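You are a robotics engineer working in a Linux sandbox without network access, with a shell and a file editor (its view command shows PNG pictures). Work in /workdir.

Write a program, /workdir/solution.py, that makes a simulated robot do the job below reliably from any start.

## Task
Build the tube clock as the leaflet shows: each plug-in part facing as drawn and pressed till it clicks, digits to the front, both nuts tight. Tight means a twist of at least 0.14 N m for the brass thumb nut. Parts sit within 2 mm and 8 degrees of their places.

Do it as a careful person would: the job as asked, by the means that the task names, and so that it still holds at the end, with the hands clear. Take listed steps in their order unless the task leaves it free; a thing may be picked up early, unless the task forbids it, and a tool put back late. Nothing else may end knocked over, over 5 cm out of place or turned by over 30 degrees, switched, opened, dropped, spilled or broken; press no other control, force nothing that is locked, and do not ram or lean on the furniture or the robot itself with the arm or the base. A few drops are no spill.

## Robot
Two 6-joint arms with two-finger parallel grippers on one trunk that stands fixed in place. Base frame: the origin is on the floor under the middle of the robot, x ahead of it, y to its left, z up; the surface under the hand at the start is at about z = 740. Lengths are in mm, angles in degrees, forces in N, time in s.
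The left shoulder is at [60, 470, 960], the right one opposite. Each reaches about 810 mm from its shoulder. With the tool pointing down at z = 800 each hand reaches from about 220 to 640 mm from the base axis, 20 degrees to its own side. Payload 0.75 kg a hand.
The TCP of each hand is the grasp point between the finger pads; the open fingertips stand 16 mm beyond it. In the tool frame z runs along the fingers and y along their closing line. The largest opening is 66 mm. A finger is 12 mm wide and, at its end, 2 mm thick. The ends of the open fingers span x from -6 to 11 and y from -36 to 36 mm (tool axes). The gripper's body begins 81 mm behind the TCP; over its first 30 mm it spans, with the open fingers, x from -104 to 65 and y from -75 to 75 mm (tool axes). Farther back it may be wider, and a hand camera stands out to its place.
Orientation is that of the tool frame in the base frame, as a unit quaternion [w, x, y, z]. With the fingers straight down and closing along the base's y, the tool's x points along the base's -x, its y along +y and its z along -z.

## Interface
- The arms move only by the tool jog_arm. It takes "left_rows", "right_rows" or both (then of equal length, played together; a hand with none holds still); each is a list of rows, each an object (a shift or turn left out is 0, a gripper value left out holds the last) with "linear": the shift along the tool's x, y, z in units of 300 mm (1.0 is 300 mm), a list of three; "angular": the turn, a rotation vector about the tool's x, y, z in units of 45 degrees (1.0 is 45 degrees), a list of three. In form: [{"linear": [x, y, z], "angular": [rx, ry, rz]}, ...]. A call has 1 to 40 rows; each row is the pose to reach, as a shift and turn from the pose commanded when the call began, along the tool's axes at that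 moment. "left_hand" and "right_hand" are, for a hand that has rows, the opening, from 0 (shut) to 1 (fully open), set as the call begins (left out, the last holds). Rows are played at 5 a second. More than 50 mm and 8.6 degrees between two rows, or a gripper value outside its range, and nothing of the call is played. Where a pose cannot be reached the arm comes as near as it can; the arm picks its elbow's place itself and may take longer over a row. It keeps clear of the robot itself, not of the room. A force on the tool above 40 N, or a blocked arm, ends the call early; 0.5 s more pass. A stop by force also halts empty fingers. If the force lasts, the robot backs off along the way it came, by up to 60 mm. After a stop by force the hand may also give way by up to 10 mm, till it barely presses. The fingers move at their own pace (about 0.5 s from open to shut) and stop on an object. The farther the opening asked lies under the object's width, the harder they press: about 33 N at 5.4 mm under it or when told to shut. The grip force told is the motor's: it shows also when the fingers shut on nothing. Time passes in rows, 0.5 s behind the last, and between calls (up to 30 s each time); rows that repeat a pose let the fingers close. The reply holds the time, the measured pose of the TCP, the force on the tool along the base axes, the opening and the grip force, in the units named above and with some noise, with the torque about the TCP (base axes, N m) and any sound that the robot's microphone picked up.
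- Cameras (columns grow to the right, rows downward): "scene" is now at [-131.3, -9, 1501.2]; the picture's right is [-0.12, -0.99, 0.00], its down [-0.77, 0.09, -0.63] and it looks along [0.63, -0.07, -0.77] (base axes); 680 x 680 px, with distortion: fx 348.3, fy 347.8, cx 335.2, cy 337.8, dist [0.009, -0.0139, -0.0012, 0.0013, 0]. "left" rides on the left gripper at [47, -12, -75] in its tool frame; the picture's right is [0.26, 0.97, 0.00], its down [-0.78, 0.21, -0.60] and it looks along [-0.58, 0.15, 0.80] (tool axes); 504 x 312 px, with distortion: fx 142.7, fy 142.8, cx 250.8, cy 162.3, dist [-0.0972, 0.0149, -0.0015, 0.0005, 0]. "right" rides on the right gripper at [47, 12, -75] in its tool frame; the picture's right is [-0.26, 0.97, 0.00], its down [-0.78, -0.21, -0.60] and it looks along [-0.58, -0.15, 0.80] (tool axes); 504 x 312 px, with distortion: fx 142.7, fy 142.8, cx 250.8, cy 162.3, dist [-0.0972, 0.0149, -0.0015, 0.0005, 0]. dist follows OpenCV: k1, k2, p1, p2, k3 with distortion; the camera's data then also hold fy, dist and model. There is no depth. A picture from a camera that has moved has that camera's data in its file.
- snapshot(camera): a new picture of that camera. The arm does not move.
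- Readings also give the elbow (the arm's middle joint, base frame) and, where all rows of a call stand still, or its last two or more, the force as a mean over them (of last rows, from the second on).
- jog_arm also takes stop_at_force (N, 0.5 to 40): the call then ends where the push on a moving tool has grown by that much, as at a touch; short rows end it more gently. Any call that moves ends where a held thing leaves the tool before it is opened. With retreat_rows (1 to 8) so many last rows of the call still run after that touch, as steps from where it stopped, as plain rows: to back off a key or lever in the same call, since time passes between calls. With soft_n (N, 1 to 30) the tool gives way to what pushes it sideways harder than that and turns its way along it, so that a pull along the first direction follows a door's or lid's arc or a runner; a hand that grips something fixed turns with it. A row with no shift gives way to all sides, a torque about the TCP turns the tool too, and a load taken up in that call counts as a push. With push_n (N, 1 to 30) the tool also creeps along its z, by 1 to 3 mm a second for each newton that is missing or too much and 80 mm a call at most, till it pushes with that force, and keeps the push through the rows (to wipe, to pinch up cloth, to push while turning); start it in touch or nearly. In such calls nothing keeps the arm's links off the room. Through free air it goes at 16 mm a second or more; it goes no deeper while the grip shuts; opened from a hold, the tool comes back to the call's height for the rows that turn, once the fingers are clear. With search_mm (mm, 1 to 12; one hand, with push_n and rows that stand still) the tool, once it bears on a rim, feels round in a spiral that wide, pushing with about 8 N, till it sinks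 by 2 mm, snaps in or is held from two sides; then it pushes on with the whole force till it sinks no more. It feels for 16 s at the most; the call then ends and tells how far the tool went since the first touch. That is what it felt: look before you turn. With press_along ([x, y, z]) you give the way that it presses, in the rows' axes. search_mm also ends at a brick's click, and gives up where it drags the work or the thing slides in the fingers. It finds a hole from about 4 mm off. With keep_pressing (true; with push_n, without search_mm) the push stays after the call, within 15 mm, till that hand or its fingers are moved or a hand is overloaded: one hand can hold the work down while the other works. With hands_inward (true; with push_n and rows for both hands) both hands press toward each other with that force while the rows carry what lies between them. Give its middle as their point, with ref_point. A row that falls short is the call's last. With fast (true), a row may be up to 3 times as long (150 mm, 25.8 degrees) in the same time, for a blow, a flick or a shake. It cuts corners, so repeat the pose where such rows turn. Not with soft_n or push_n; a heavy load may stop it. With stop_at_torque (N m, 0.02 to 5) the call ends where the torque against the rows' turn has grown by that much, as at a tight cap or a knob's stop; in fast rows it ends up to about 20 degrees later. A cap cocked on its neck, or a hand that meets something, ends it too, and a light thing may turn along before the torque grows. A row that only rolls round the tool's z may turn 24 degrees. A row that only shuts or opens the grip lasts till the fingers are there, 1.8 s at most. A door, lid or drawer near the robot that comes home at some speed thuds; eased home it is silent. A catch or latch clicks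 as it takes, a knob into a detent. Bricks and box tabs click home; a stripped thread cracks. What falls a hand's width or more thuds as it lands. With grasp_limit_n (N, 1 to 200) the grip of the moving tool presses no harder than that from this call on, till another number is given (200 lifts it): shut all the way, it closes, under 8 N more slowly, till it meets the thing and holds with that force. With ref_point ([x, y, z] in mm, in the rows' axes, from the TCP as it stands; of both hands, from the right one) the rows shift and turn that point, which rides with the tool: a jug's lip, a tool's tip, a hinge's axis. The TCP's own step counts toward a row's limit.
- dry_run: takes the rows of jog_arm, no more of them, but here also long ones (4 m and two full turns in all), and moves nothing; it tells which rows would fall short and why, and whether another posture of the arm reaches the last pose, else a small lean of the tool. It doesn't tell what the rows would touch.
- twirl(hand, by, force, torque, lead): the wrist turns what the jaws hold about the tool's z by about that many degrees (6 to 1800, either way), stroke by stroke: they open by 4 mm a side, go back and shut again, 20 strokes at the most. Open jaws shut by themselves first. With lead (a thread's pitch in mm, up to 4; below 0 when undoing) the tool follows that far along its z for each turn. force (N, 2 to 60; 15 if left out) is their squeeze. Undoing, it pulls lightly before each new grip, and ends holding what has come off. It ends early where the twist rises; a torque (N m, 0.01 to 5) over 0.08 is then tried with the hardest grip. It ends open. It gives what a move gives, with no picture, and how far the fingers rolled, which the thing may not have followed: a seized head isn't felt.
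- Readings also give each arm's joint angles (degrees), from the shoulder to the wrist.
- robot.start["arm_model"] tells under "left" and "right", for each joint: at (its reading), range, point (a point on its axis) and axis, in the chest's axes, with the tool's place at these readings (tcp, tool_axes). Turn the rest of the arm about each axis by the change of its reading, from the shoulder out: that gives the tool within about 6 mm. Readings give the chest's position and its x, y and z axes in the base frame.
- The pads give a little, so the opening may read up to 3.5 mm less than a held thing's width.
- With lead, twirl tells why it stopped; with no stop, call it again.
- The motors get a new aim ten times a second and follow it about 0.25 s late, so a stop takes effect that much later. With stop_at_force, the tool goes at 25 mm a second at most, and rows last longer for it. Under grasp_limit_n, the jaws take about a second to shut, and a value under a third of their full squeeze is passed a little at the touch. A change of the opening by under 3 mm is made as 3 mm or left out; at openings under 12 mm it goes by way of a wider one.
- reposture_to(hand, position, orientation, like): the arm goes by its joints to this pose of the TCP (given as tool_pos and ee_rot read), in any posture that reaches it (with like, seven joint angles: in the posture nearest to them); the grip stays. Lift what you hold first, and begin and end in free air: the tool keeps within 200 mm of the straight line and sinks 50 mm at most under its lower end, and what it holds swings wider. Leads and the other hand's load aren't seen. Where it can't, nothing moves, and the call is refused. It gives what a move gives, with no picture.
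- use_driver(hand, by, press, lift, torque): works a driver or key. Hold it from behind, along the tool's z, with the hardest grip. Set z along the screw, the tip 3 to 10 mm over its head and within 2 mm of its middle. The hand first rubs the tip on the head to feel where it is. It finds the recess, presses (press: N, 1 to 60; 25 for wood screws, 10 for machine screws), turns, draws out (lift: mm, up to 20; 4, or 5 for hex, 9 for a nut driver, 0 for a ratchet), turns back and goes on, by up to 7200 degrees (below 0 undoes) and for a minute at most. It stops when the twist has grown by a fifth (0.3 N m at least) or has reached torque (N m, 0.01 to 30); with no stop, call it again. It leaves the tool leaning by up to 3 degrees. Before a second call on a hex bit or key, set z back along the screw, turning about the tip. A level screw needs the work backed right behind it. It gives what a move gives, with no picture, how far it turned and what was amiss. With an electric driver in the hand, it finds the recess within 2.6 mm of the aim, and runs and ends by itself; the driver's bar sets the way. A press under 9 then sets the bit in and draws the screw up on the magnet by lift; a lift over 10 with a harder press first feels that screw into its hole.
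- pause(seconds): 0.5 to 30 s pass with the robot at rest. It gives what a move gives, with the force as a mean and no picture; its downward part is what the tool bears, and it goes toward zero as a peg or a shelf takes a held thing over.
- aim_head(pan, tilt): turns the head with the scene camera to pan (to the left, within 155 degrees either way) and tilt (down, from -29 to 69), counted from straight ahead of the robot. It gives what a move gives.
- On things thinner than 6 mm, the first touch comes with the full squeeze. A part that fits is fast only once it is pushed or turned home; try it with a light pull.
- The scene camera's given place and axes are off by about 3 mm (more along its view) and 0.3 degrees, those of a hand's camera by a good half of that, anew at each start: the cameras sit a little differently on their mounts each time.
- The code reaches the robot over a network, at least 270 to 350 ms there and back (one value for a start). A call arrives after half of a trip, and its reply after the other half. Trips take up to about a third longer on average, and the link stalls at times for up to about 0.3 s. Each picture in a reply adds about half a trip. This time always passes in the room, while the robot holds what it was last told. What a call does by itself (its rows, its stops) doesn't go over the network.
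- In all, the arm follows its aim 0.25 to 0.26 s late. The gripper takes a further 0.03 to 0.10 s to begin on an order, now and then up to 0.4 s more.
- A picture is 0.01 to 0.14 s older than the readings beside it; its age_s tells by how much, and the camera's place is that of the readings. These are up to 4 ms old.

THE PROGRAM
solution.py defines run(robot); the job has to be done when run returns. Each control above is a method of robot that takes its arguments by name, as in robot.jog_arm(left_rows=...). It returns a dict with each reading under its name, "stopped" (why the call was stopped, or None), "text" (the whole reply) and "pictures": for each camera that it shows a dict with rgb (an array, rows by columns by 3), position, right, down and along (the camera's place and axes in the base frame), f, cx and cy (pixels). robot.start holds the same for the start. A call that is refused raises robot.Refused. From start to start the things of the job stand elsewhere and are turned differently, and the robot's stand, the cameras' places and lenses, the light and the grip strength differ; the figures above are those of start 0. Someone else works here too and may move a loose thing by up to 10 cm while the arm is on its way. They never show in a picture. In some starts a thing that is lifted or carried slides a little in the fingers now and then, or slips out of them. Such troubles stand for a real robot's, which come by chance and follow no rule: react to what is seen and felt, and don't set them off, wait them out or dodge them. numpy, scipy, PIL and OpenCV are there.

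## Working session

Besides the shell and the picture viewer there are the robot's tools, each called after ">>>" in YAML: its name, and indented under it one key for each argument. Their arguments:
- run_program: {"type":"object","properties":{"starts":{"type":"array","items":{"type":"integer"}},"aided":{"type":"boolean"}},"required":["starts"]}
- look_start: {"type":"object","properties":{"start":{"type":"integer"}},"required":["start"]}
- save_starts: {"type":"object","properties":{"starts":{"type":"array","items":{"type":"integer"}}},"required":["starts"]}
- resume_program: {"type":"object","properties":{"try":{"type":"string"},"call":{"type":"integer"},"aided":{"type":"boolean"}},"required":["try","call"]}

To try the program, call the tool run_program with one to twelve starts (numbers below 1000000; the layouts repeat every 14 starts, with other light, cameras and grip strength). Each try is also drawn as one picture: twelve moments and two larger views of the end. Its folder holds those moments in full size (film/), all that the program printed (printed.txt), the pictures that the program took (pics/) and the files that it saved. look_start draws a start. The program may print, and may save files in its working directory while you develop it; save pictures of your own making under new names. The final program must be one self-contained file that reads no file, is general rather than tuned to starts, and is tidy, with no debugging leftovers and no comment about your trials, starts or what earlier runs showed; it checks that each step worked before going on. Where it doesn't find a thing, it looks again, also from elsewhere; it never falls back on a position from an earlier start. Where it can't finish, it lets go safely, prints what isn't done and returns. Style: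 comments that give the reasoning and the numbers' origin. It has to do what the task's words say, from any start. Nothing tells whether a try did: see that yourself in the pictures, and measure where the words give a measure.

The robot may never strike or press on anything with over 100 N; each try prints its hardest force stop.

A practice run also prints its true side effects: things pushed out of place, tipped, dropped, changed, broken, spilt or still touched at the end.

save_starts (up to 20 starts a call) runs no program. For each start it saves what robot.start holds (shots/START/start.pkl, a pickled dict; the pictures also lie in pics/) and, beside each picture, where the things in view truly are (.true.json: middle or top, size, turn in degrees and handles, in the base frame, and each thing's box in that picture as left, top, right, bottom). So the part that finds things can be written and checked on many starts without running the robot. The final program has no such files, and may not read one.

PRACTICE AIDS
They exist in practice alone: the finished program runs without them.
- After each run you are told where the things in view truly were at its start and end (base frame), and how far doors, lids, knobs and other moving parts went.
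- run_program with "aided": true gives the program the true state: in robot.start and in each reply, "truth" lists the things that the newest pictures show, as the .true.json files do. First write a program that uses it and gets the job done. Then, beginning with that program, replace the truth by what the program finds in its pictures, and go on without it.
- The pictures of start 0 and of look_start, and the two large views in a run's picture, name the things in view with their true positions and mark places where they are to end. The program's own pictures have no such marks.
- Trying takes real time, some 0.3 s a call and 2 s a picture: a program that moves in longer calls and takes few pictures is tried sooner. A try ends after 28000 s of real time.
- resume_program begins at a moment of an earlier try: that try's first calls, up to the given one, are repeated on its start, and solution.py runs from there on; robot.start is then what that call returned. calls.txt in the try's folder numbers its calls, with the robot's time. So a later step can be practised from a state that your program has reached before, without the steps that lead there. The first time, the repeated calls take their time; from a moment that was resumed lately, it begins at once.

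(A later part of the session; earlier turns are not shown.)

>>> run_program:
  starts: [1,2,3,5,6,7,8,9]
  aided: true

```text
start 1: the program ran to its end; ended at 2589 s after 1074 calls; force stops 0; side effects: none; picture: runs/033_start1/film.png
truly, at the start (base frame, mm): clock base middle [426.0, -153.0, 764.0], turned 174.0 degrees; gold cover plate middle [624.0, 43.0, 753.0], turned -94.0 degrees; black sleeve middle [566.0, -166.0, 749.0], turned 168.0 degrees; black sleeve middle [315.0, -241.0, 749.0], turned -10.0 degrees; controller chip middle [606.0, -303.0, 744.0], turned 158.0 degrees; red power module middle [535.0, -29.0, 748.0], turned 82.0 degrees; blue timer module middle [738.0, -293.0, 746.0], turned 67.0 degrees; round buzzer middle [463.0, -72.0, 746.0], turned -28.0 degrees; brass thumb nut middle [582.0, -234.0, 746.0], turned 48.0 degrees; brass thumb nut middle [655.0, -287.0, 746.0], turned 168.0 degrees; digit tube middle [412.0, 138.0, 778.0], turned -70.0 degrees; digit tube middle [422.0, 93.0, 778.0], turned -92.0 degrees; digit tube middle [432.0, 48.0, 778.0], turned -53.0 degrees; digit tube middle [463.0, 149.0, 778.0], turned -83.0 degrees; digit tube middle [473.0, 104.0, 778.0], turned -66.0 degrees; digit tube middle [483.0, 59.0, 778.0], turned -106.0 degrees
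truly, at the end (base frame, mm): clock base middle [296.0, -43.0, 764.0], turned -98.0 degrees; gold cover plate middle [296.0, -43.0, 778.0], turned -98.0 degrees; black sleeve middle [286.0, -140.0, 767.0], turned 2.0 degrees; brass thumb nut middle [285.0, -139.0, 786.0], turned 38.0 degrees; brass thumb nut middle [314.0, 52.0, 786.0], turned -173.0 degrees; digit tube middle [284.0, -28.0, 791.0], turned -98.0 degrees; digit tube middle [280.0, -54.0, 791.0], turned -99.0 degrees; digit tube middle [289.0, 7.0, 791.0], turned -95.0 degrees; digit tube middle [293.0, 32.0, 791.0], turned -99.0 degrees; digit tube middle [275.0, -88.0, 791.0], turned -98.0 degrees; digit tube middle [271.0, -114.0, 791.0], turned -89.0 degrees; key switch middle [483.0, -451.0, 748.0], turned -81.0 degrees; key switch middle [483.0, -503.0, 748.0], turned -97.0 degrees; key switch middle [483.0, -555.0, 748.0], turned -86.0 degrees; key switch middle [545.0, -451.0, 748.0], turned -100.0 degrees; green solder spool middle [542.0, 390.0, 754.0], turned -75.0 degrees
chip: in place
red module: in place
blue module: in place
buzzer: in place
sleeve: in place
sleeve: in place
plate: in place
nut: in place
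nut: in place
nut: tight at 0.24 N m
nut: tight at 0.21 N m
tube: in place
tube: in place
tube: in place
tube: in place
tube: in place
Trying again: the base is not where it was.
Trying again: the base is not where it was.
tube: in place
The clock is built.

start 2: the program ran to its end; ended at 977 s after 369 calls; force stops 0; side effects: none; picture: runs/033_start2/film.png
truly, at the start (base frame, mm): clock base middle [379.0, 91.0, 764.0], turned 174.0 degrees; gold cover plate middle [632.0, 31.0, 753.0], turned -77.0 degrees; black sleeve middle [499.0, -94.0, 749.0], turned 99.0 degrees; controller chip middle [476.0, -176.0, 744.0], turned 81.0 degrees; red power module middle [540.0, -108.0, 748.0], turned 18.0 degrees; blue timer module middle [285.0, -76.0, 746.0], turned -132.0 degrees; brass thumb nut middle [530.0, -187.0, 746.0], turned 118.0 degrees; brass thumb nut middle [618.0, -185.0, 746.0], turned -106.0 degrees; digit tube middle [526.0, 293.0, 778.0], turned -45.0 degrees; digit tube middle [554.0, 256.0, 778.0], turned -67.0 degrees; digit tube middle [581.0, 219.0, 778.0], turned -28.0 degrees; digit tube middle [568.0, 324.0, 778.0], turned -58.0 degrees; digit tube middle [595.0, 287.0, 778.0], turned -41.0 degrees; digit tube middle [623.0, 250.0, 778.0], turned -81.0 degrees; tube rack middle [574.0, 271.0, 748.0], turned -53.0 degrees; cover rest middle [632.0, 31.0, 746.0], turned -79.0 degrees
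truly, at the end (base frame, mm): clock base middle [302.0, -34.0, 764.0], turned -93.0 degrees; gold cover plate middle [632.0, 31.0, 753.0], turned -77.0 degrees; black sleeve middle [499.0, -94.0, 749.0], turned 99.0 degrees; black sleeve middle [668.0, -220.0, 749.0], turned 145.0 degrees; controller chip middle [325.0, 20.0, 765.0], turned -81.0 degrees; red power module middle [540.0, -108.0, 748.0], turned 18.0 degrees; blue timer module middle [338.0, 171.0, 746.0], turned -120.0 degrees; round buzzer middle [716.0, -215.0, 746.0], turned -32.0 degrees; brass thumb nut middle [530.0, -187.0, 746.0], turned 118.0 degrees; brass thumb nut middle [618.0, -185.0, 746.0], turned -106.0 degrees; digit tube middle [526.0, 293.0, 778.0], turned -45.0 degrees; digit tube middle [554.0, 256.0, 778.0], turned -67.0 degrees; digit tube middle [581.0, 219.0, 778.0], turned -28.0 degrees; digit tube middle [568.0, 324.0, 778.0], turned -58.0 degrees; digit tube middle [595.0, 287.0, 778.0], turned -41.0 degrees; digit tube middle [623.0, 250.0, 778.0], turned -81.0 degrees
Trying again: the chip does not click home.
Trying again: the chip is not square between the fingers.
Trying again: the chip is not where it was.
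Trying again: the chip is not square between the fingers.
Trying again: the chip is not square between the fingers.
Trying again: the chip is not square between the fingers.
Trying again: the chip is not square between the fingers.
Trying again: the chip is not square between the fingers.
Trying again: the chip is not square between the fingers.
Trying again: the chip is not square between the fingers.
The clock is not finished.

start 3: the program ran to its end; ended at 2215 s after 932 calls; force stops 0; side effects: none; picture: runs/033_start3/film.png
truly, at the start (base frame, mm): clock base middle [342.0, 34.0, 764.0], turned -97.0 degrees; gold cover plate middle [581.0, -183.0, 753.0], turned -87.0 degrees; black sleeve middle [531.0, -321.0, 749.0], turned -61.0 degrees; black sleeve middle [402.0, -107.0, 749.0], turned -158.0 degrees; controller chip middle [601.0, -464.0, 744.0], turned -64.0 degrees; red power module middle [513.0, -164.0, 748.0], turned 82.0 degrees; blue timer module middle [401.0, -186.0, 746.0], turned -144.0 degrees; brass thumb nut middle [591.0, -337.0, 746.0], turned -116.0 degrees; brass thumb nut middle [668.0, -280.0, 746.0], turned -100.0 degrees; digit tube middle [472.0, 145.0, 778.0], turned -83.0 degrees; digit tube middle [471.0, 99.0, 778.0], turned -105.0 degrees; digit tube middle [470.0, 53.0, 778.0], turned -66.0 degrees; digit tube middle [524.0, 144.0, 778.0], turned -96.0 degrees; digit tube middle [523.0, 98.0, 778.0], turned -79.0 degrees; digit tube middle [522.0, 52.0, 778.0], turned -119.0 degrees; tube rack middle [497.0, 99.0, 748.0], turned -91.0 degrees
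truly, at the end (base frame, mm): clock base middle [305.0, -16.0, 764.0], turned -96.0 degrees; gold cover plate middle [305.0, -15.0, 778.0], turned -95.0 degrees; black sleeve middle [300.0, -112.0, 767.0], turned -148.0 degrees; brass thumb nut middle [300.0, -113.0, 786.0], turned -99.0 degrees; brass thumb nut middle [319.0, 80.0, 786.0], turned -76.0 degrees; digit tube middle [299.0, 59.0, 791.0], turned -94.0 degrees; digit tube middle [284.0, -88.0, 791.0], turned -97.0 degrees; digit tube middle [287.0, -62.0, 791.0], turned -94.0 degrees; digit tube middle [296.0, 33.0, 791.0], turned -96.0 degrees; digit tube middle [290.0, -27.0, 791.0], turned -97.0 degrees; digit tube middle [293.0, -1.0, 791.0], turned -95.0 degrees; key switch middle [483.0, -501.0, 748.0], turned -81.0 degrees; key switch middle [483.0, -553.0, 748.0], turned -97.0 degrees; key switch middle [483.0, -605.0, 748.0], turned -86.0 degrees; key switch middle [545.0, -501.0, 748.0], turned -100.0 degrees; green solder spool middle [542.0, 340.0, 754.0], turned -75.0 degrees
chip: in place
red module: in place
blue module: in place
buzzer: in place
sleeve: in place
sleeve: in place
plate: in place
nut: in place
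nut: in place
nut: tight at 0.23 N m
nut: tight at 0.21 N m
tube: in place
tube: in place
tube: in place
tube: in place
tube: in place
tube: in place
The clock is built.

start 5: the program ran to its end; ended at 941 s after 370 calls; force stops 0; side effects: none; picture: runs/033_start5/film.png
truly, at the start (base frame, mm): clock base middle [381.0, -23.0, 764.0], turned -128.0 degrees; gold cover plate middle [590.0, -56.0, 753.0], turned -125.0 degrees; black sleeve middle [598.0, -292.0, 749.0], turned 41.0 degrees; black sleeve middle [364.0, -167.0, 749.0], turned 25.0 degrees; controller chip middle [604.0, -338.0, 744.0], turned -71.0 degrees; red power module middle [291.0, -180.0, 748.0], turned -41.0 degrees; blue timer module middle [423.0, -166.0, 746.0], turned 158.0 degrees; round buzzer middle [415.0, -336.0, 746.0], turned 66.0 degrees; brass thumb nut middle [512.0, -304.0, 746.0], turned -75.0 degrees; brass thumb nut middle [554.0, -211.0, 746.0], turned -55.0 degrees; digit tube middle [548.0, 200.0, 778.0], turned -71.0 degrees; digit tube middle [557.0, 155.0, 778.0], turned -93.0 degrees; digit tube middle [566.0, 110.0, 778.0], turned -54.0 degrees; digit tube middle [599.0, 210.0, 778.0], turned -84.0 degrees; digit tube middle [608.0, 165.0, 778.0], turned -67.0 degrees; digit tube middle [617.0, 120.0, 778.0], turned -107.0 degrees
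truly, at the end (base frame, mm): clock base middle [306.0, -46.0, 764.0], turned -90.0 degrees; gold cover plate middle [590.0, -56.0, 753.0], turned -125.0 degrees; black sleeve middle [598.0, -292.0, 749.0], turned 41.0 degrees; black sleeve middle [422.0, -126.0, 749.0], turned 19.0 degrees; controller chip middle [323.0, 9.0, 762.0], turned -91.0 degrees; red power module middle [323.0, -44.0, 766.0], turned -90.0 degrees; blue timer module middle [328.0, -72.0, 767.0], turned -31.0 degrees; round buzzer middle [415.0, -336.0, 746.0], turned 66.0 degrees; brass thumb nut middle [512.0, -304.0, 746.0], turned -75.0 degrees; brass thumb nut middle [554.0, -211.0, 746.0], turned -55.0 degrees; digit tube middle [548.0, 200.0, 778.0], turned -71.0 degrees; digit tube middle [557.0, 155.0, 778.0], turned -93.0 degrees; digit tube middle [566.0, 110.0, 778.0], turned -54.0 degrees; digit tube middle [599.0, 210.0, 778.0], turned -84.0 degrees; digit tube middle [608.0, 165.0, 778.0], turned -67.0 degrees; digit tube middle [617.0, 120.0, 778.0], turned -107.0 degrees
chip: in place
red module: in place
Trying again: the blue module is not where it was.
Trying again: no blue module is in sight.
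Trying again: the blue module is not where it was.
Trying again: no blue module is in sight.
Trying again: the blue module is not where it was.
Trying again: no blue module is in sight.
Trying again: the blue module is not where it was.
Trying again: no blue module is in sight.
Trying again: the blue module does not click home.
Trying again: no blue module is in sight.
The clock is not finished.

start 6: the program ran to its end; ended at 2455 s after 1003 calls; force stops 0; side effects: none; picture: runs/033_start6/film.png
truly, at the start (base frame, mm): clock base middle [513.0, 69.0, 764.0], turned -96.0 degrees; gold cover plate middle [632.0, 96.0, 753.0], turned -96.0 degrees; black sleeve middle [415.0, -185.0, 749.0], turned 15.0 degrees; black sleeve middle [362.0, -196.0, 749.0], turned -161.0 degrees; controller chip middle [353.0, 21.0, 744.0], turned 77.0 degrees; red power module middle [514.0, -91.0, 748.0], turned 116.0 degrees; blue timer module middle [438.0, -74.0, 746.0], turned -103.0 degrees; round buzzer middle [390.0, -40.0, 746.0], turned 162.0 degrees; brass thumb nut middle [571.0, -205.0, 746.0], turned -110.0 degrees; brass thumb nut middle [654.0, -165.0, 746.0], turned -142.0 degrees; digit tube middle [462.0, 353.0, 778.0], turned -99.0 degrees; digit tube middle [448.0, 309.0, 778.0], turned -121.0 degrees; digit tube middle [435.0, 265.0, 778.0], turned -82.0 degrees; digit tube middle [511.0, 338.0, 778.0], turned -112.0 degrees; digit tube middle [498.0, 294.0, 778.0], turned -95.0 degrees; digit tube middle [485.0, 250.0, 778.0], turned -135.0 degrees
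truly, at the end (base frame, mm): clock base middle [290.0, -1.0, 764.0], turned -105.0 degrees; gold cover plate middle [290.0, -2.0, 778.0], turned -105.0 degrees; black sleeve middle [269.0, -96.0, 767.0], turned -145.0 degrees; brass thumb nut middle [269.0, -96.0, 786.0], turned -126.0 degrees; brass thumb nut middle [318.0, 91.0, 786.0], turned -130.0 degrees; digit tube middle [273.0, -10.0, 791.0], turned -104.0 degrees; digit tube middle [288.0, 49.0, 791.0], turned -107.0 degrees; digit tube middle [295.0, 74.0, 791.0], turned -106.0 degrees; digit tube middle [257.0, -69.0, 791.0], turned -105.0 degrees; digit tube middle [264.0, -44.0, 791.0], turned -105.0 degrees; digit tube middle [280.0, 15.0, 791.0], turned -105.0 degrees; key switch middle [483.0, -455.0, 748.0], turned -86.0 degrees; key switch middle [483.0, -403.0, 748.0], turned -97.0 degrees; key switch middle [483.0, -351.0, 748.0], turned -81.0 degrees; tube rack middle [474.0, 301.0, 748.0], turned -106.0 degrees; key switch middle [545.0, -455.0, 748.0], turned -93.0 degrees
chip: in place
red module: in place
blue module: in place
buzzer: in place
sleeve: in place
Trying again: the base is not where it was.
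sleeve: in place
plate: in place
nut: in place
nut: in place
nut: tight at 0.24 N m
nut: tight at 0.24 N m
tube: in place
tube: in place
tube: in place
tube: in place
tube: in place
tube: in place
The clock is built.

start 7: the program ran to its end; ended at 1486 s after 655 calls; force stops 0; side effects: tc cover is still touched; picture: runs/033_start7/film.png
truly, at the start (base frame, mm): clock base middle [349.0, -84.0, 764.0], turned 102.0 degrees; gold cover plate middle [659.0, 88.0, 753.0], turned -99.0 degrees; black sleeve middle [519.0, -86.0, 749.0], turned -143.0 degrees; black sleeve middle [679.0, -136.0, 749.0], turned 83.0 degrees; controller chip middle [676.0, -337.0, 744.0], turned 146.0 degrees; red power module middle [494.0, -353.0, 748.0], turned 171.0 degrees; blue timer module middle [519.0, -42.0, 746.0], turned -141.0 degrees; brass thumb nut middle [629.0, -144.0, 746.0], turned -69.0 degrees; digit tube middle [494.0, 302.0, 778.0], turned -73.0 degrees; digit tube middle [502.0, 256.0, 778.0], turned -95.0 degrees; digit tube middle [509.0, 211.0, 778.0], turned -56.0 degrees; digit tube middle [545.0, 310.0, 778.0], turned -86.0 degrees; digit tube middle [553.0, 265.0, 778.0], turned -69.0 degrees; digit tube middle [560.0, 219.0, 778.0], turned -109.0 degrees; tube rack middle [527.0, 260.0, 748.0], turned -81.0 degrees; cover rest middle [659.0, 88.0, 746.0], turned -101.0 degrees
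truly, at the end (base frame, mm): clock base middle [303.0, -54.0, 764.0], turned -93.0 degrees; gold cover plate middle [543.0, 156.0, 867.0], turned -99.0 degrees; black sleeve middle [303.0, -151.0, 767.0], turned -132.0 degrees; black sleeve middle [311.0, 43.0, 767.0], turned 95.0 degrees; controller chip middle [322.0, 0.0, 762.0], turned -93.0 degrees; red power module middle [320.0, -53.0, 766.0], turned -93.0 degrees; blue timer module middle [318.0, -95.0, 764.0], turned -92.0 degrees; round buzzer middle [317.0, -125.0, 764.0], turned -97.0 degrees; brass thumb nut middle [629.0, -144.0, 746.0], turned -69.0 degrees; brass thumb nut middle [606.0, -244.0, 746.0], turned 77.0 degrees; digit tube middle [494.0, 302.0, 778.0], turned -73.0 degrees; digit tube middle [502.0, 256.0, 778.0], turned -95.0 degrees; digit tube middle [509.0, 211.0, 778.0], turned -56.0 degrees; digit tube middle [545.0, 310.0, 778.0], turned -86.0 degrees; digit tube middle [553.0, 265.0, 778.0], turned -69.0 degrees; digit tube middle [560.0, 219.0, 778.0], turned -109.0 degrees
chip: in place
red module: in place
Trying again: the blue module does not click home.
Trying again: the blue module does not click home.
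blue module: in place
Trying again: the buzzer is out of reach.
buzzer: in place
sleeve: in place
sleeve: in place
Trying again: the plate does not go over its stud.
FAILED

start 8: the program ran to its end; ended at 2489 s after 1033 calls; force stops 0; side effects: none; picture: runs/033_start8/film.png
truly, at the start (base frame, mm): clock base middle [379.0, 67.0, 764.0], turned 136.0 degrees; gold cover plate middle [645.0, 97.0, 753.0], turned -86.0 degrees; black sleeve middle [570.0, 21.0, 749.0], turned -92.0 degrees; black sleeve middle [429.0, -204.0, 749.0], turned -80.0 degrees; controller chip middle [511.0, -177.0, 744.0], turned -98.0 degrees; red power module middle [649.0, -163.0, 748.0], turned -78.0 degrees; blue timer module middle [710.0, -240.0, 746.0], turned 136.0 degrees; brass thumb nut middle [577.0, -116.0, 746.0], turned -53.0 degrees; brass thumb nut middle [594.0, -201.0, 746.0], turned -108.0 degrees; digit tube middle [427.0, 348.0, 778.0], turned -97.0 degrees; digit tube middle [415.0, 303.0, 778.0], turned -119.0 degrees; digit tube middle [403.0, 259.0, 778.0], turned -80.0 degrees; digit tube middle [477.0, 334.0, 778.0], turned -110.0 degrees; digit tube middle [466.0, 290.0, 778.0], turned -93.0 degrees; digit tube middle [454.0, 245.0, 778.0], turned -133.0 degrees; tube rack middle [440.0, 297.0, 748.0], turned -105.0 degrees
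truly, at the end (base frame, mm): clock base middle [299.0, -30.0, 764.0], turned -97.0 degrees; gold cover plate middle [300.0, -30.0, 778.0], turned -97.0 degrees; black sleeve middle [291.0, -127.0, 767.0], turned -53.0 degrees; brass thumb nut middle [316.0, 66.0, 786.0], turned -46.0 degrees; brass thumb nut middle [291.0, -127.0, 786.0], turned -98.0 degrees; digit tube middle [287.0, -15.0, 791.0], turned -98.0 degrees; digit tube middle [292.0, 19.0, 791.0], turned -97.0 degrees; digit tube middle [295.0, 45.0, 791.0], turned -96.0 degrees; digit tube middle [276.0, -102.0, 791.0], turned -97.0 degrees; digit tube middle [279.0, -76.0, 791.0], turned -94.0 degrees; digit tube middle [284.0, -41.0, 791.0], turned -96.0 degrees; key switch middle [483.0, -455.0, 748.0], turned -86.0 degrees; key switch middle [483.0, -403.0, 748.0], turned -97.0 degrees; key switch middle [483.0, -351.0, 748.0], turned -81.0 degrees; tube rack middle [438.0, 298.0, 748.0], turned -105.0 degrees; key switch middle [545.0, -455.0, 748.0], turned -93.0 degrees
chip: in place
red module: in place
blue module: in place
buzzer: in place
sleeve: in place
sleeve: in place
plate: in place
nut: in place
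nut: in place
Trying again: the nut slips in the fingers.
nut: tight at 0.20 N m
nut: tight at 0.23 N m
tube: in place
tube: in place
tube: in place
tube: in place
tube: in place
tube: in place
The clock is built.

start 9: the program ran to its end; ended at 1198 s after 514 calls; force stops 0; side effects: tc cover is still touched; picture: runs/033_start9/film.png
truly, at the start (base frame, mm): clock base middle [319.0, -158.0, 764.0], turned -97.0 degrees; gold cover plate middle [591.0, 47.0, 753.0], turned -91.0 degrees; black sleeve middle [444.0, -260.0, 749.0], turned -166.0 degrees; black sleeve middle [409.0, -56.0, 749.0], turned -157.0 degrees; controller chip middle [451.0, 43.0, 744.0], turned 74.0 degrees; red power module middle [472.0, -114.0, 748.0], turned -15.0 degrees; blue timer module middle [653.0, -416.0, 746.0], turned 104.0 degrees; round buzzer middle [517.0, -122.0, 746.0], turned -25.0 degrees; brass thumb nut middle [563.0, -255.0, 746.0], turned -18.0 degrees; brass thumb nut middle [659.0, -135.0, 746.0], turned -87.0 degrees; digit tube middle [400.0, 260.0, 778.0], turned -77.0 degrees; digit tube middle [404.0, 214.0, 778.0], turned -99.0 degrees; digit tube middle [408.0, 168.0, 778.0], turned -60.0 degrees; digit tube middle [451.0, 264.0, 778.0], turned -90.0 degrees; digit tube middle [456.0, 219.0, 778.0], turned -73.0 degrees; digit tube middle [460.0, 173.0, 778.0], turned -113.0 degrees
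truly, at the end (base frame, mm): clock base middle [285.0, -17.0, 764.0], turned -90.0 degrees; gold cover plate middle [550.0, 75.0, 863.0], turned -91.0 degrees; black sleeve middle [289.0, 80.0, 767.0], turned -140.0 degrees; black sleeve middle [290.0, -113.0, 767.0], turned -115.0 degrees; controller chip middle [302.0, 38.0, 762.0], turned -90.0 degrees; red power module middle [302.0, -15.0, 766.0], turned -90.0 degrees; blue timer module middle [303.0, -57.0, 764.0], turned -90.0 degrees; round buzzer middle [303.0, -87.0, 764.0], turned -9.0 degrees; brass thumb nut middle [563.0, -255.0, 746.0], turned -18.0 degrees; brass thumb nut middle [659.0, -135.0, 746.0], turned -87.0 degrees; digit tube middle [400.0, 260.0, 778.0], turned -77.0 degrees; digit tube middle [404.0, 214.0, 778.0], turned -99.0 degrees; digit tube middle [408.0, 168.0, 778.0], turned -60.0 degrees; digit tube middle [451.0, 264.0, 778.0], turned -90.0 degrees; digit tube middle [456.0, 219.0, 778.0], turned -73.0 degrees; digit tube middle [460.0, 173.0, 778.0], turned -113.0 degrees
Trying again: the chip does not click home.
chip: in place
red module: in place
blue module: in place
buzzer: in place
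sleeve: in place
sleeve: in place
Trying again: the plate does not go over its stud.
FAILED
```

```bash
cd /workdir; sed -n 1,75p runs/033_start2/out.txt | cut -c1-175
```

```text
survey #0 base err [3.1 5.4 0.0] 0.3 plat err [2.6 4.4 0.0] -0.2|slee err [1.3 5.5 0.0]|slee err [3.3 4.6 0.0]|nut err [1.3 4.4 0.0]|nut err [0.5 5.2 0.0]|blue err [3.5 5.8 -0
learn left 7 blur 0.55 mount [1.3 -1.2 -2.0] off [0.1 0.1 -0.0 1.1 -0.2 0.8] stand [-0.2 0.4 0.0] err [3.5 4.4 0.0] 0.4
== place_base call 18
  plan blue module [288.8 -71.1] -120.0 left lean 15 roll 0 w 20 to [340.0 175.0] leeway 13.51 15.11
   loose #8 blue module 0.95 1.0 moved [1.1 -1.2 -11.1] err [5.0 3.7 -0.5] 0.9
   loose #9 blue module 0.97 1.0 moved [0.1 0.0 -0.8] err [5.0 3.7 -0.5] 0.2
   table left -1.19 F [0.7 2.4 1.8] miss [0.3 -0.9 -2.5] err [5.8 3.3 -1.7] 0.2
   gripped #10 0.91 moved [-0.1 -0.2 0.0 0.1 0.0 0.3] tip 0.18 err [5.8 3.7 -1.5] -0.1
  took blue module open 19.3 grip 22.6 hold [5.7 -0.2 18.3] call 33
  plan base [382.5 95.4] 174.37 left lean -0 roll -0 w 19 to [300.0 -20.0] leeway 28.08 17.13
   base #11 0.89 0.97 moved [-0.2 0.1 0.0 -0.1] err [3.3 4.5 0.0] 0.2
   loose #11 base 0.89 0.97 moved [-0.2 0.1 -0.1] err [3.3 4.6 0.0] 0.2
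   base #12 0.85 0.93 moved [-0.4 0.3 0.1 0.1] err [2.8 4.8 0.1] 0.3
   loose #12 base 0.85 0.93 moved [-0.4 0.3 0.1] err [2.9 4.8 0.0] 0.3
   gripped #13 0.84 moved [0.8 -0.3 0.0 0.0 0.0 -0.2] tip 20.73 err [3.2 4.2 0.1] -0.6
  took base open 17.2 grip 22.9 hold [4.1 13.7 37.8] call 54
   held #14 0.83 moved [0.1 0.0 0.0 -0.0 0.3 0.0] err [3.0 4.8 -0.1] 0.3 tilt 1
survey #15 base err [2.7 5.0 0.0] -0.1 plat err [3.0 3.5 0.0] -0.2|slee err [1.7 4.5 0.0]|blue err [4.5 4.3 -0.5] 0.0|slee err [3.7 3.6 0.0]|nut err [1.7 3.4 0.0]|nut err [0.9
learn left 10 blur 0.55 mount [1.2 -1.2 -2.0] off [-0.0 0.1 -0.0 1.1 -0.2 0.7] stand [-0.2 0.9 0.0] err [3.4 4.2 0.0] 0.1
learn right 7 blur 0.55 mount [1.3 -0.2 1.1] off [-0.1 -0.1 0.3 0.5 -0.4 -1.4] stand [1.1 1.6 0.0] err [2.0 3.0 0.0] -0.0
== chip call 88
  plan chip [475.3 -173.1] 90.0 right lean -0 roll -0 w 16 to [315.1 34.0] leeway 21.84 11.81
   loose #26 chip 0.76 1.0 moved [3.1 -0.1 -9.7] err [2.4 2.8 0.0] -0.7
   loose #27 chip 0.83 1.0 moved [-0.2 -0.3 0.2] err [2.2 2.5 0.0] -0.5
   table right -1.49 F [-2.0 -2.8 2.4] miss [1.6 0.7 -3.0] err [2.0 1.9 -1.5] -0.5
   gripped #28 0.76 moved [-1.6 -0.4 -0.0 0.0 0.1 -0.6] tip 2.46 err [1.4 1.9 -1.9] 0.1
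  took chip open 14.5 grip 23.1 hold [1.5 -0.4 19.5] call 104
   held #29 0.9 moved [0.0 0.0 0.0 0.0 0.0 0.0] err [2.7 3.4 -2.0] 0.1 tilt 1
   base #29 0.87 0.81 moved [-0.3 0.2 0.2 0.0] err [1.7 3.2 0.2] -0.0
   held #30 0.8 moved [0.0 0.0 0.0 0.0 0.0 0.0] err [1.9 3.2 -2.1] -0.2
   base #30 0.84 0.79 moved [-0.3 -0.0 0.2 0.0] err [1.4 3.1 0.4] 0.0
  lined [0.4 -0.7 2.0 0.1 -0.1 -0.0]
   press 5.0 F [2.3 4.5 8.6] moved [-0.2 -1.1 -1.8] z 18.8
  enter True foot -3.21 [0.6 0.3 0.2 -0.0 0.1] err [0.7 4.5 -1.7] 0.1
   press 9.0 F [-1.0 -2.1 9.5] moved [-0.5 -0.7 -0.5] z 18.3
   press 16.0 F [-0.5 -2.3 15.5] moved [-0.5 -0.1 -1.5] z 16.8
   held #31 0.82 moved [0.0 0.0 0.0 0.0 0.0 0.0] err [2.2 4.0 -2.2] -0.2 tilt 6
   base #31 0.83 0.78 moved [0.1 -0.0 -0.2 -0.1] err [1.5 3.1 0.2] -0.0
   held #32 0.8 moved [0.0 0.0 0.0 0.0 0.0 0.0] err [2.2 3.5 -2.2] -0.2 tilt 6
   base #32 0.85 0.79 moved [0.0 -0.0 -0.0 0.0] err [1.5 3.1 0.2] 0.0
   held #33 0.81 moved [0.0 0.0 0.0 0.0 0.0 0.0] err [2.9 3.1 -2.5] -0.0 tilt 6
   base #33 0.84 0.79 moved [-0.1 0.1 -0.1 0.0] err [1.4 3.2 0.1] 0.0
  lined [0.3 -0.0 0.9 -0.0 -0.0 0.1]
   press 5.0 F [-0.5 0.2 4.4] moved [-0.9 -2.0 -2.3] z 18.1
   call 132 None  [2.5, -4.1, -1.0]
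   held #34 0.81 moved [0.0 0.0 0.0 0.0 0.0 0.0] err [2.9 3.4 -2.5] 0.4 tilt 2
   base #34 0.82 0.78 moved [2.7 -7.7 0.4 -1.2] err [2.0 2.4 0.5] -0.2
  enter True foot -5.11 [-0.4 0.6 -0.2 0.3 2.6] err [2.9 3.4 -2.5] 0.4 tilt 2
   press 9.0 F [0.2 6.7 12.9] moved [-1.4 0.5 -0.3] z 16.6
   press 16.0 F [1.9 8.9 19.2] moved [0.0 -0.1 0.0] z 16.7
   held #35 0.77 moved [0.0 0.0 0.0 0.0 0.0 0.0] err [2.3 3.7 -3.1] 0.5 tilt 1
   base #35 0.82 0.78 moved [0.2 -0.6 -0.3 -0.1] err [2.3 2.8 0.2] -0.3
   base #36 0.89 0.86 moved [3.8 -1.5 -0.0 -1.7] err [2.1 2.4 0.2] 0.0
   press 8.0 F [1.4 3.0 14.7] moved [-0.0 -0.0 -0.1] None
   press 15.0 F [-1.6 -2.1 19.3] moved [0.0 -0.1 0.0] None
   press 21.0 F [1.6 2.5 27.2] moved [-0.0 -0.1 -0.1] None
   press 28.0 F [1.8 3.6 33.6] moved [0.0 -0.0 0.0] None
>> Trying again: the chip does not click home. call 155 cpu 97
== recover call 155 last shot #36 last score 0.89
 line 1953, in finish  line 1913, in build  line 1833, in mount  line 1787, in plug_in  line 1806, in press_on_top
survey #37 base err [2.4 3.0 0.0] -0.2 plat err [2.4 1.5 0.0] -0.2|slee err [1.1 2.5 0.0]|blue err [3.8 2.2 -0.5] 0.0|slee err [3.0 1.6 0.0]|nut err [1.0 1.4 0.0]|nut err [0.2
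== chip call 164
  plan chip [330.2 421.2] 0.0 left lean -0 roll -0 w 16 to [324.5 23.0] leeway 13.41 21.27
   loose #38 chip 0.93 1.0 moved [0.8 -0.9 179.3] err [5.9 400.3 -21.0] -99.7 tilt 3
  plan chip [330.9 420.3] 179.25 left lean -0 roll -0 w 16 to [324.5 23.0] leeway 13.61 22.16
   loose #39 chip 0.92 1.0 moved [-0.8 -0.1 -0.0] err [5.2 400.2 -21.0] -99.8 tilt 3
   loose #40 chip 0.89 1.0 moved [0.6 -0.1 0.9] err [5.8 400.1 -21.0] -98.9 tilt 3
   table left -0.67 F [-11.0 2.9 24.8] miss [0.6 -0.5 -3.0] err [6.1 400.2 -21.7] -98.9 tilt 3
>> Trying again: the chip is not square between the fingers. call 180 cpu 119
== recover call 180 last shot #40 last score 0.89
 line 1953, in finish  line 1913, in build  line 1830, in mount  line 1651, in fetch  line 1542, in take
survey #41 base err [2.4 3.0 0.0] -0.2 plat err [2.4 1.5 0.0] -0.2|slee err [1.1 2.5 0.0]|blue err [3.8 2.2 -0.5] 0.0|nut err [1.0 1.4 0.0]|slee err [3.0 1.6 0.0]|nut err [0.2
== chip call 189
  plan chip [540.0 -516.7] 0.0 right lean -0 roll -0 w 16 to [324.5 23.0] leeway 25.73 13.7
>> Trying again: the chip is not where it was. call 192 cpu 135
```

```bash
cd /workdir; grep -h "^   table" runs/033_start*/out.txt | awk '{print $2,$3}' | tr '\n' ' ' | cut -c1-1500; echo; for s in 1 2 3 5 6 7 8 9; do echo "-- $s $(grep -m1 -o 'grip [0-9.]*' runs/033_start$s/out.txt)"; grep -h "^learn" runs/033_start$s/out.txt | tail -2 | cut -c1-120; grep -A1 "HEARD snap" runs/033_start$s/out.txt | grep -o "z [0-9.]*" | tr '\n' ' '; echo; done
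```

```text
right 0.73 right -0.48 right -0.52 right -0.87 right -1.2 right -0.99 right -0.75 right -0.9 right -0.34 left -1.19 right -1.49 left -0.67 left -0.8 left -0.65 left -0.59 left -0.82 left -0.81 left -0.85 left -0.61 right -0.24 right -0.29 right -0.42 right -0.28 right -0.41 right -0.27 right -0.37 right 0.43 right 1.47 right -0.37 right -0.3 left -0.74 left -0.97 right -1.82 right -1.58 right -0.32 right -1.48 right -1.66 right -1.78 right -2.01 right -2.41 right -2.37 right -1.42 right -0.84 right -1.04 right -0.69 right -0.73 right -1.57 right -0.8 right -0.28 right -1.28 right 0.41 right 2.09 right 0.69 right 3.0 right 0.65 right 0.18 right 0.25 left -1.04 left -1.3 right 1.66 right 1.74 left -1.99 left -2.08 right -0.18 right 0.46 right -0.03 right -0.31 right 0.36 right -0.37 

-- 1 grip 28.9
learn right 10 blur 0.55 mount [0.4 2.7 -1.2] off [-0.4 -0.0 -0.0 1.4 0.8 -3.7] stand [-0.2 -0.9 0.0] err [-2.3 -2.0 0.0
learn left 7 blur 0.45 mount [4.1 0.2 -3.3] off [-1.0 -0.0 0.3 3.0 0.7 0.5] stand [-0.0 -2.3 0.0] err [-2.5 -0.6 0.0] -0
z 16.0 z 18.1 z 18.3 z 18.0 z 18.0 z 17.0 z 17.5 
-- 2 grip 22.6
learn left 10 blur 0.55 mount [1.2 -1.2 -2.0] off [-0.0 0.1 -0.0 1.1 -0.2 0.7] stand [-0.2 0.9 0.0] err [3.4 4.2 0.0] 0.
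learn right 7 blur 0.55 mount [1.3 -0.2 1.1] off [-0.1 -0.1 0.3 0.5 -0.4 -1.4] stand [1.1 1.6 0.0] err [2.0 3.0 0.0] -0.

-- 3 grip 29.3
learn left 10 blur 0.65 mount [0.0 -0.5 0.0] off [-0.5 0.4 -0.2 3.1 0.3 -0.6] stand [1.0 -1.4 0.0] err [4.0 2.0 0.0] -0.
learn right 7 blur 0.8 mount [2.5 -0.6 -1.9] off [-0.6 -0.3 0.6 1.8 -0.6 -4.7] stand [1.3 -0.2 0.0] err [2.6 1.8 0.0] -0
z 17.1 z 17.0 z 17.5 z 18.2 z 17.4 z 18.0 z 19.5 
-- 5 grip 33.2
learn right 10 blur 1.0 mount [1.3 0.8 2.3] off [-1.7 -0.1 -0.3 4.6 0.1 -0.7] stand [1.6 -0.6 0.0] err [5.9 1.7 0.0] 0.0
learn left 7 blur 0.55 mount [-3.2 -0.6 2.5] off [-0.5 0.3 -0.1 1.5 -2.5 2.4] stand [-0.8 0.1 0.0] err [6.6 1.5 0.0] -0.

-- 6 grip 31.3
learn left 10 blur 0.65 mount [-1.8 3.5 -2.0] off [0.7 -0.5 0.9 -2.2 -0.3 -4.8] stand [-0.4 0.8 0.0] err [-2.8 -1.9 0.0]
learn right 7 blur 0.55 mount [2.3 -1.6 -2.0] off [-0.4 -0.2 0.6 1.1 -0.5 -0.8] stand [-0.4 -2.6 0.0] err [-2.4 -0.4 0.0
z 15.6 z 17.3 z 17.4 z 16.1 z 16.2 z 16.8 z 17.1 z 16.5 
-- 7 grip 26.2
learn right 10 blur 0.55 mount [1.3 0.1 -1.5] off [0.2 0.1 0.2 -1.1 1.5 -1.6] stand [2.5 2.5 0.0] err [-1.2 2.7 0.0] -0.
learn left 7 blur 0.8 mount [-0.8 -3.1 1.0] off [0.5 -0.1 0.0 -1.2 0.9 2.6] stand [0.1 1.9 0.0] err [-1.1 1.5 0.0] -0.6
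z 16.2 z 16.2 
-- 8 grip 26.8
learn left 10 blur 0.55 mount [1.8 -1.8 0.0] off [0.4 0.2 -0.2 -0.8 -2.4 2.8] stand [-0.3 0.2 0.0] err [9.2 1.0 0.0] 0.1
learn right 7 blur 0.55 mount [1.8 -0.4 0.0] off [-0.5 -0.3 0.2 -0.2 0.5 2.4] stand [2.3 1.3 0.0] err [6.7 -0.3 0.0] -0.
z 16.0 z 15.8 z 15.7 z 19.2 z 18.2 z 17.6 z 17.6 z 17.8 z 17.9 
-- 9 grip 25.8
learn right 10 blur 1.0 mount [-1.1 0.9 -1.0] off [-1.1 -0.2 0.3 3.7 -0.1 -0.6] stand [0.4 -1.5 0.0] err [-1.5 0.5 0.0] 
learn left 7 blur 0.45 mount [-0.8 -1.1 -0.8] off [-0.8 0.4 -0.2 3.0 0.5 1.0] stand [-0.7 -1.6 0.0] err [-0.9 1.3 0.0] -
z 15.5 z 17.0 
```

```bash
cd /workdir; cat > dev/pl.sh <<'EOF'
#!/bin/bash
# compact story of the plug steps
for d in "$@"; do echo "## $d"; awk '
/^== /{name=$2; on=(name=="chip"||name=="red"||name=="blue"||name=="buzzer"); if(on) printf "\n%s:",name}
on&&/^   table/{printf " dz%s",$3}
on&&/^   gripped/{for(i=1;i<=NF;i++) if($i=="tip") printf " tip%s",$(i+1)}
on&&/^  lined/{gsub(/[\[\]]/,""); printf " | L(%s,%s,%s)",$2,$3,$7}
on&&/^   press/{printf " p%d>%s",$2,$NF}
on&&/^   call/{printf " SEARCH%s%s%s",$(NF-2),$(NF-1),$NF}
on&&/HEARD/{printf " CLICK"}
on&&/^   held/&&/tilt/{if($NF>2) printf " t%s",$NF}
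on&&/^>> Try/{printf " FAIL"}
END{print ""}' runs/$d/out.txt | grep -v ':$' | grep -v '^$' | cut -c1-330 | head -${N:-9}; done
EOF
chmod +x dev/pl.sh; dev/pl.sh 033_start1 033_start3 033_start5 033_start6 033_start7 033_start8 033_start9
```

```text
## 033_start1
chip: dz0.73 tip3.19 | L(-1.4,0.1,-0.2) p5>18.9 p9>17.7 p16>17.6 p8>None CLICK p15>None
red: dz-0.48 tip0.85 | L(-0.2,0.2,0.2) p5>20.1 p9>20.0 p16>19.0 p8>None CLICK p15>None
blue: dz-0.52 tip3.55 dz-0.87 tip3.53 | L(-0.6,0.5,-0.0) p5>18.7 p9>18.5 p16>17.7 t3 t4 t3 | L(-0.3,0.1,0.0) p5>18.2 SEARCH[6.9,-9.2,-0.1] p9>15.9 p16>16.0 | L(0.4,0.8,0.4) p5>18.6 p9>18.1 p16>18.2 | L(0.2,-0.0,0.2) p5>16.5 SEARCH[-1.4,-1.2,-0.1] p9>16.0 p16>15.9 p8>None CLICK p15>None
buzzer: dz-1.2 tip6.44 | L(1.1,0.5,-0.1) p5>18.5 p9>17.4 CLICK p16>16.0
## 033_start3
chip: dz-0.24 tip1.02 | L(0.2,0.4,-0.2) p5>20.2 p9>20.1 p16>19.8 | L(-0.1,0.2,-0.1) p5>20.0 SEARCH[1.2,2.8,-3.5] p9>16.5 p16>16.5 t3 | L(0.1,-0.9,0.0) p5>19.7 p9>19.7 p16>19.8 p8>None CLICK p15>None
red: dz-0.29 tip2.04 | L(0.0,-0.2,-0.0) p5>18.9 p9>18.8 p16>18.8 p8>None CLICK p15>None
blue: dz-0.42 tip3.1 t3 t3 | L(-0.1,0.3,0.2) p5>20.4 SEARCH[-4.0,-3.1,-2.7] p9>17.9 p16>18.0 p8>None CLICK p15>None
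buzzer: dz-0.28 tip4.06 | L(-0.2,-0.4,0.0) p5>19.0 p9>18.3 CLICK p16>17.1
## 033_start5
chip: dz1.47 tip1.09 | L(-0.1,0.1,-0.3) p5>19.1 p9>19.3 p16>19.2 t3 t3 t3 | L(-0.1,-0.3,0.1) p5>20.2 SEARCH[3.8,-2.3,-1.3] t3 p9>18.7 p16>18.7 p8>None CLICK p15>None
red: dz-0.37 tip2.9 | L(-0.4,-0.3,-0.1) p5>18.2 p9>18.0 p16>17.7 p8>None p15>None CLICK p21>None
blue: FAIL
blue: FAIL
blue: FAIL
blue: FAIL
blue: FAIL
blue: FAIL
blue: FAIL
## 033_start6
chip: dz-0.97 tip2.59 | L(-0.0,0.1,0.2) p5>20.1 p9>18.9 p16>18.7 p8>None CLICK p15>None
red: dz-1.82 tip3.58 | L(0.7,0.2,0.0) p5>20.1 p9>17.8 p16>17.6 CLICK
blue: dz-1.58 tip4.16 | L(0.0,-0.3,-0.2) p5>17.0 p9>16.6 CLICK p16>15.6
buzzer: dz-0.32 tip5.98 | L(0.1,-0.2,0.1) p5>20.4 SEARCH[-2.6,-2.3,-2.2] CLICK p9>17.3
## 033_start7
chip: dz-2.37 tip2.7 | L(-0.1,0.2,-0.2) p5>19.0 p9>18.9 p16>16.5 p8>None CLICK p15>None
red: dz-1.42 tip2.67 | L(-1.5,0.2,-0.1) p5>17.8 p9>17.4 p16>17.2 p8>None p15>None p21>None CLICK p28>None
blue: dz-0.84 tip4.17 | L(0.1,0.3,-0.1) p5>17.7 p9>17.5 p16>17.2 | L(0.1,-0.2,-0.1) p5>17.0 SEARCH[-1.8,1.5,-1.1] p9>15.8 p16>15.9 | L(1.4,-0.2,-0.1) p5>17.2 p9>17.1 p16>17.0 | L(1.2,-1.7,0.2) p5>17.2 SEARCH[0.0,2.1,0.0] t3 p9>16.9 p16>16.3 FAIL
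blue: dz-1.04 tip1.93 | L(-0.0,-0.3,0.1) p5>18.2 p9>18.0 p16>17.8 | L(-0.1,0.7,0.2) p5>19.9 SEARCH[0.0,2.9,-1.6] p9>18.3 p16>18.1 | L(0.5,1.7,0.2) p5>19.9 p9>19.5 p16>18.8 t3 t3 t3 | L(0.7,0.8,0.4) p5>19.0 SEARCH[5.9,-1.6,-0.7] t7 p9>17.9 p16>17.8 t7 FAIL
blue: dz-0.69 tip5.9 | L(0.4,-0.4,0.2) p5>20.0 p9>17.7 p16>17.3 CLICK p21>16.2
buzzer: FAIL
buzzer: dz-0.73 tip1.5 dz-1.57 tip5.28 | L(-0.3,-0.2,-0.0) p5>19.8 p9>19.1 p16>18.9 | L(0.8,0.6,-0.1) p5>18.9 SEARCH[-1.8,0.5,-2.2] p9>17.4 CLICK p16>16.2
## 033_start8
chip: dz0.41 tip2.3 | L(-0.3,0.9,-0.1) p5>18.7 p9>18.1 p16>17.3 t3 t3 | L(-0.4,0.5,-0.0) p5>17.5 SEARCH[2.7,-9.4,-0.3] p9>17.3 p16>17.5 p8>None CLICK p15>None
red: dz2.09 tip2.13 dz0.69 tip3.53 | L(0.6,-0.4,-0.0) p5>19.4 p9>16.9 CLICK p16>16.0
blue: dz3.0 tip1.27 dz0.65 tip3.92 | L(-0.2,0.0,-0.1) p5>19.5 p9>17.1 CLICK p16>15.8
buzzer: dz0.18 tip4.89 | L(0.4,-0.7,0.1) p5>19.1 p9>19.0 p16>18.6 | L(0.3,-0.3,0.0) p5>18.6 SEARCH[-3.8,-1.2,-2.0] CLICK p9>15.7
## 033_start9
chip: dz-1.99 tip2.36 | L(-0.0,0.3,-0.0) p5>19.2 p9>18.5 p16>16.8 t6 t6 t6 | L(-0.2,1.2,-0.0) p5>19.7 SEARCH[-0.4,2.2,-3.1] t4 p9>19.0 p16>19.0 t5 t6 t6 | L(-1.6,-1.7,-0.2) p5>19.1 p9>17.6 p16>17.3 | L(-1.0,-1.6,-0.1) p5>18.6 SEARCH[6.5,1.4,-3.9] p9>13.2 p16>13.1 FAIL
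chip: dz-2.08 tip6.57 | L(-0.7,0.7,-0.1) p5>19.2 p9>18.4 p16>17.8 t4 t4 t4 | L(0.3,-0.5,-0.0) p5>17.7 SEARCH[-0.1,1.3,-1.0] p9>16.3 CLICK p16>15.5
red: dz-0.18 tip0.82 | L(0.3,-0.0,-0.0) p5>20.3 p9>20.4 p16>20.4 p8>None CLICK p15>None
blue: dz0.46 tip2.08 dz-0.03 tip2.63 | L(0.2,1.1,-0.2) p5>19.7 p9>18.8 p16>18.6 p8>None CLICK p15>None
buzzer: dz-0.31 tip5.3 | L(0.7,-0.6,0.1) p5>18.6 p9>18.1 CLICK p16>17.0
```

```bash
cd /workdir; awk '/^== blue/{n++} n==1' runs/033_start7/out.txt | head -38 | cut -c1-125; echo; awk '/^== blue/{n++} n==1||n==2' runs/033_start5/out.txt | head -12 | cut -c1-225
```

```text
== blue module call 163
  plan blue module [516.3 -41.5] -150.0 right lean 15 roll 0 w 18 to [319.4 -62.3] leeway 7.58 28.59
   loose #39 blue module 0.97 1.0 moved [1.4 0.2 7.0] err [-1.3 0.7 -0.5] -2.0
   loose #40 blue module 0.97 1.0 moved [-0.1 -0.4 0.7] err [-1.5 0.3 -0.5] -1.3
   table right -0.84 F [-0.2 0.5 5.9] miss [2.0 3.3 -3.2] err [-0.9 0.5 -1.3] -1.3
   gripped #41 0.95 moved [-3.8 -0.7 0.9 0.1 0.0 0.3] tip 4.17 err [2.0 2.3 -4.7] -1.6
  took blue module open 17.2 grip 26.6 hold [4.7 -0.7 22.7] call 179
   held #42 0.82 moved [0.0 0.0 0.0 0.0 0.0 0.0] err [-1.3 5.0 -4.4] -1.3
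   base #42 0.88 0.8 moved [-0.1 -0.3 0.2 -0.0] err [-1.7 1.5 0.4] -0.2
   held #43 0.87 moved [0.0 0.0 0.0 0.0 0.0 0.0] err [-1.7 4.2 -4.7] -1.4
   base #43 0.84 0.79 moved [-0.1 -0.2 -0.2 -0.0] err [-1.8 1.3 0.1] -0.2
  lined [0.1 0.3 3.4 0.0 0.0 -0.1]
   press 5.0 F [-0.9 0.1 4.8] moved [-0.6 -1.4 -0.6] z 17.7
  enter True foot -4.31 [2.9 -1.2 -0.3 -0.8 0.0] err [-3.1 4.5 -3.7] -1.2 tilt 1
   press 9.0 F [0.7 1.5 10.7] moved [-0.3 -0.1 -0.2] z 17.5
   press 16.0 F [1.0 4.5 17.8] moved [-0.2 0.0 -0.3] z 17.2
   held #44 0.91 moved [0.0 0.0 0.0 0.0 0.0 0.0] err [-1.4 3.9 -4.4] -0.7 tilt 2
   base #44 0.81 0.79 moved [0.1 -0.4 0.2 -0.0] err [-1.7 0.9 0.4] -0.2
   held #45 0.83 moved [0.0 0.0 0.0 0.0 0.0 0.0] err [-1.5 4.5 -4.8] -0.5 tilt 2
   base #45 0.87 0.8 moved [0.1 0.4 -0.1 0.0] err [-1.6 1.3 0.2] -0.2
   held #46 0.88 moved [0.0 0.0 0.0 0.0 0.0 0.0] err [-1.1 4.3 -4.1] -0.6 tilt 2
   base #46 0.85 0.8 moved [-0.1 0.0 0.2 0.0] err [-1.7 1.3 0.4] -0.2
  lined [0.1 -0.2 3.3 -0.1 -0.0 -0.1]
   press 5.0 F [0.8 -0.5 5.6] moved [-0.4 -1.4 -1.4] z 17.0
   call 208 None  [-1.8, 1.5, -1.1]
   held #47 0.89 moved [0.0 0.0 0.0 0.0 0.0 0.0] err [-0.7 4.5 -4.4] -0.3 tilt 2
   base #47 0.79 0.81 moved [-3.4 -4.7 -0.1 -1.3] err [-2.0 1.6 0.3] -0.5
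  enter True foot -6.22 [-3.3 0.2 -0.5 -0.4 0.1] err [-0.7 4.5 -4.4] -0.3 tilt 2
   press 9.0 F [6.1 8.1 11.6] moved [-3.3 -1.0 0.1] z 15.8
   press 16.0 F [7.3 10.1 16.6] moved [-0.2 -0.3 0.0] z 15.9
   held #48 0.9 moved [0.0 0.0 0.0 0.0 0.0 0.0] err [-1.2 4.8 -4.2] -0.5 tilt 1
   base #48 0.76 0.82 moved [-2.0 -1.4 0.2 -0.7] err [-2.0 1.2 0.5] -0.1
   held #49 0.86 moved [0.0 0.0 0.0 0.0 0.0 0.0] err [-1.3 4.7 -3.8] -0.6 tilt 2
   base #49 0.77 0.83 moved [-1.9 -1.7 0.0 -1.0] err [-1.9 0.5 0.5] -0.1
   held #50 0.91 moved [0.0 0.0 0.0 0.0 0.0 0.0] err [-0.6 4.8 -4.7] -0.7 tilt 2
   base #50 0.79 0.81 moved [0.1 0.3 -0.2 -0.0] err [-1.8 0.8 0.3] -0.1
  lined [1.4 -0.2 2.4 -0.1 -0.1 -0.1]
   press 5.0 F [0.3 1.0 6.1] moved [-1.7 -2.0 -1.0] z 17.2

== blue module call 175
  plan blue module [431.2 -166.0] 150.0 right lean -5 roll -0 w 18 to [320.5 -67.6] leeway 25.2 25.78
>> Trying again: the blue module is not where it was. call 178 cpu 101
== recover call 178 last shot #43 last score 0.57
 line 1913, in build  line 1830, in mount  line 1651, in fetch  line 1522, in take  line 1457, in see_loose
survey #44 base err [7.1 1.0 0.0] 0.1 plat err [11.0 2.4 0.0] 0.3|slee err [12.3 -1.3 -0.0]|slee err [7.7 1.6 0.0]|nut err [12.9 1.0 0.0]|buzz err [8.7 -0.3 -0.0]|nut err [10.3 -0.2 0.0] rack 
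== blue module call 187
>> Trying again: no blue module is in sight. call 187 cpu 109
== recover call 187 last shot #44 last score -0.06
 line 2078, in main  line 1953, in finish  line 1913, in build  line 1830, in mount  line 1644, in fetch
survey #45 base err [7.1 1.0 0.0] 0.1 plat err [11.0 2.4 0.0] 0.4|slee err [12.3 -1.3 -0.0]|slee err [7.7 1.6 0.0]|nut err [12.9 1.0 0.0]|nut err [10.3 -0.2 0.0]|buzz err [8.7 -0.3 -0.0]|blue err [8.2 -0.0 -0.5] -8.0 rack 
```

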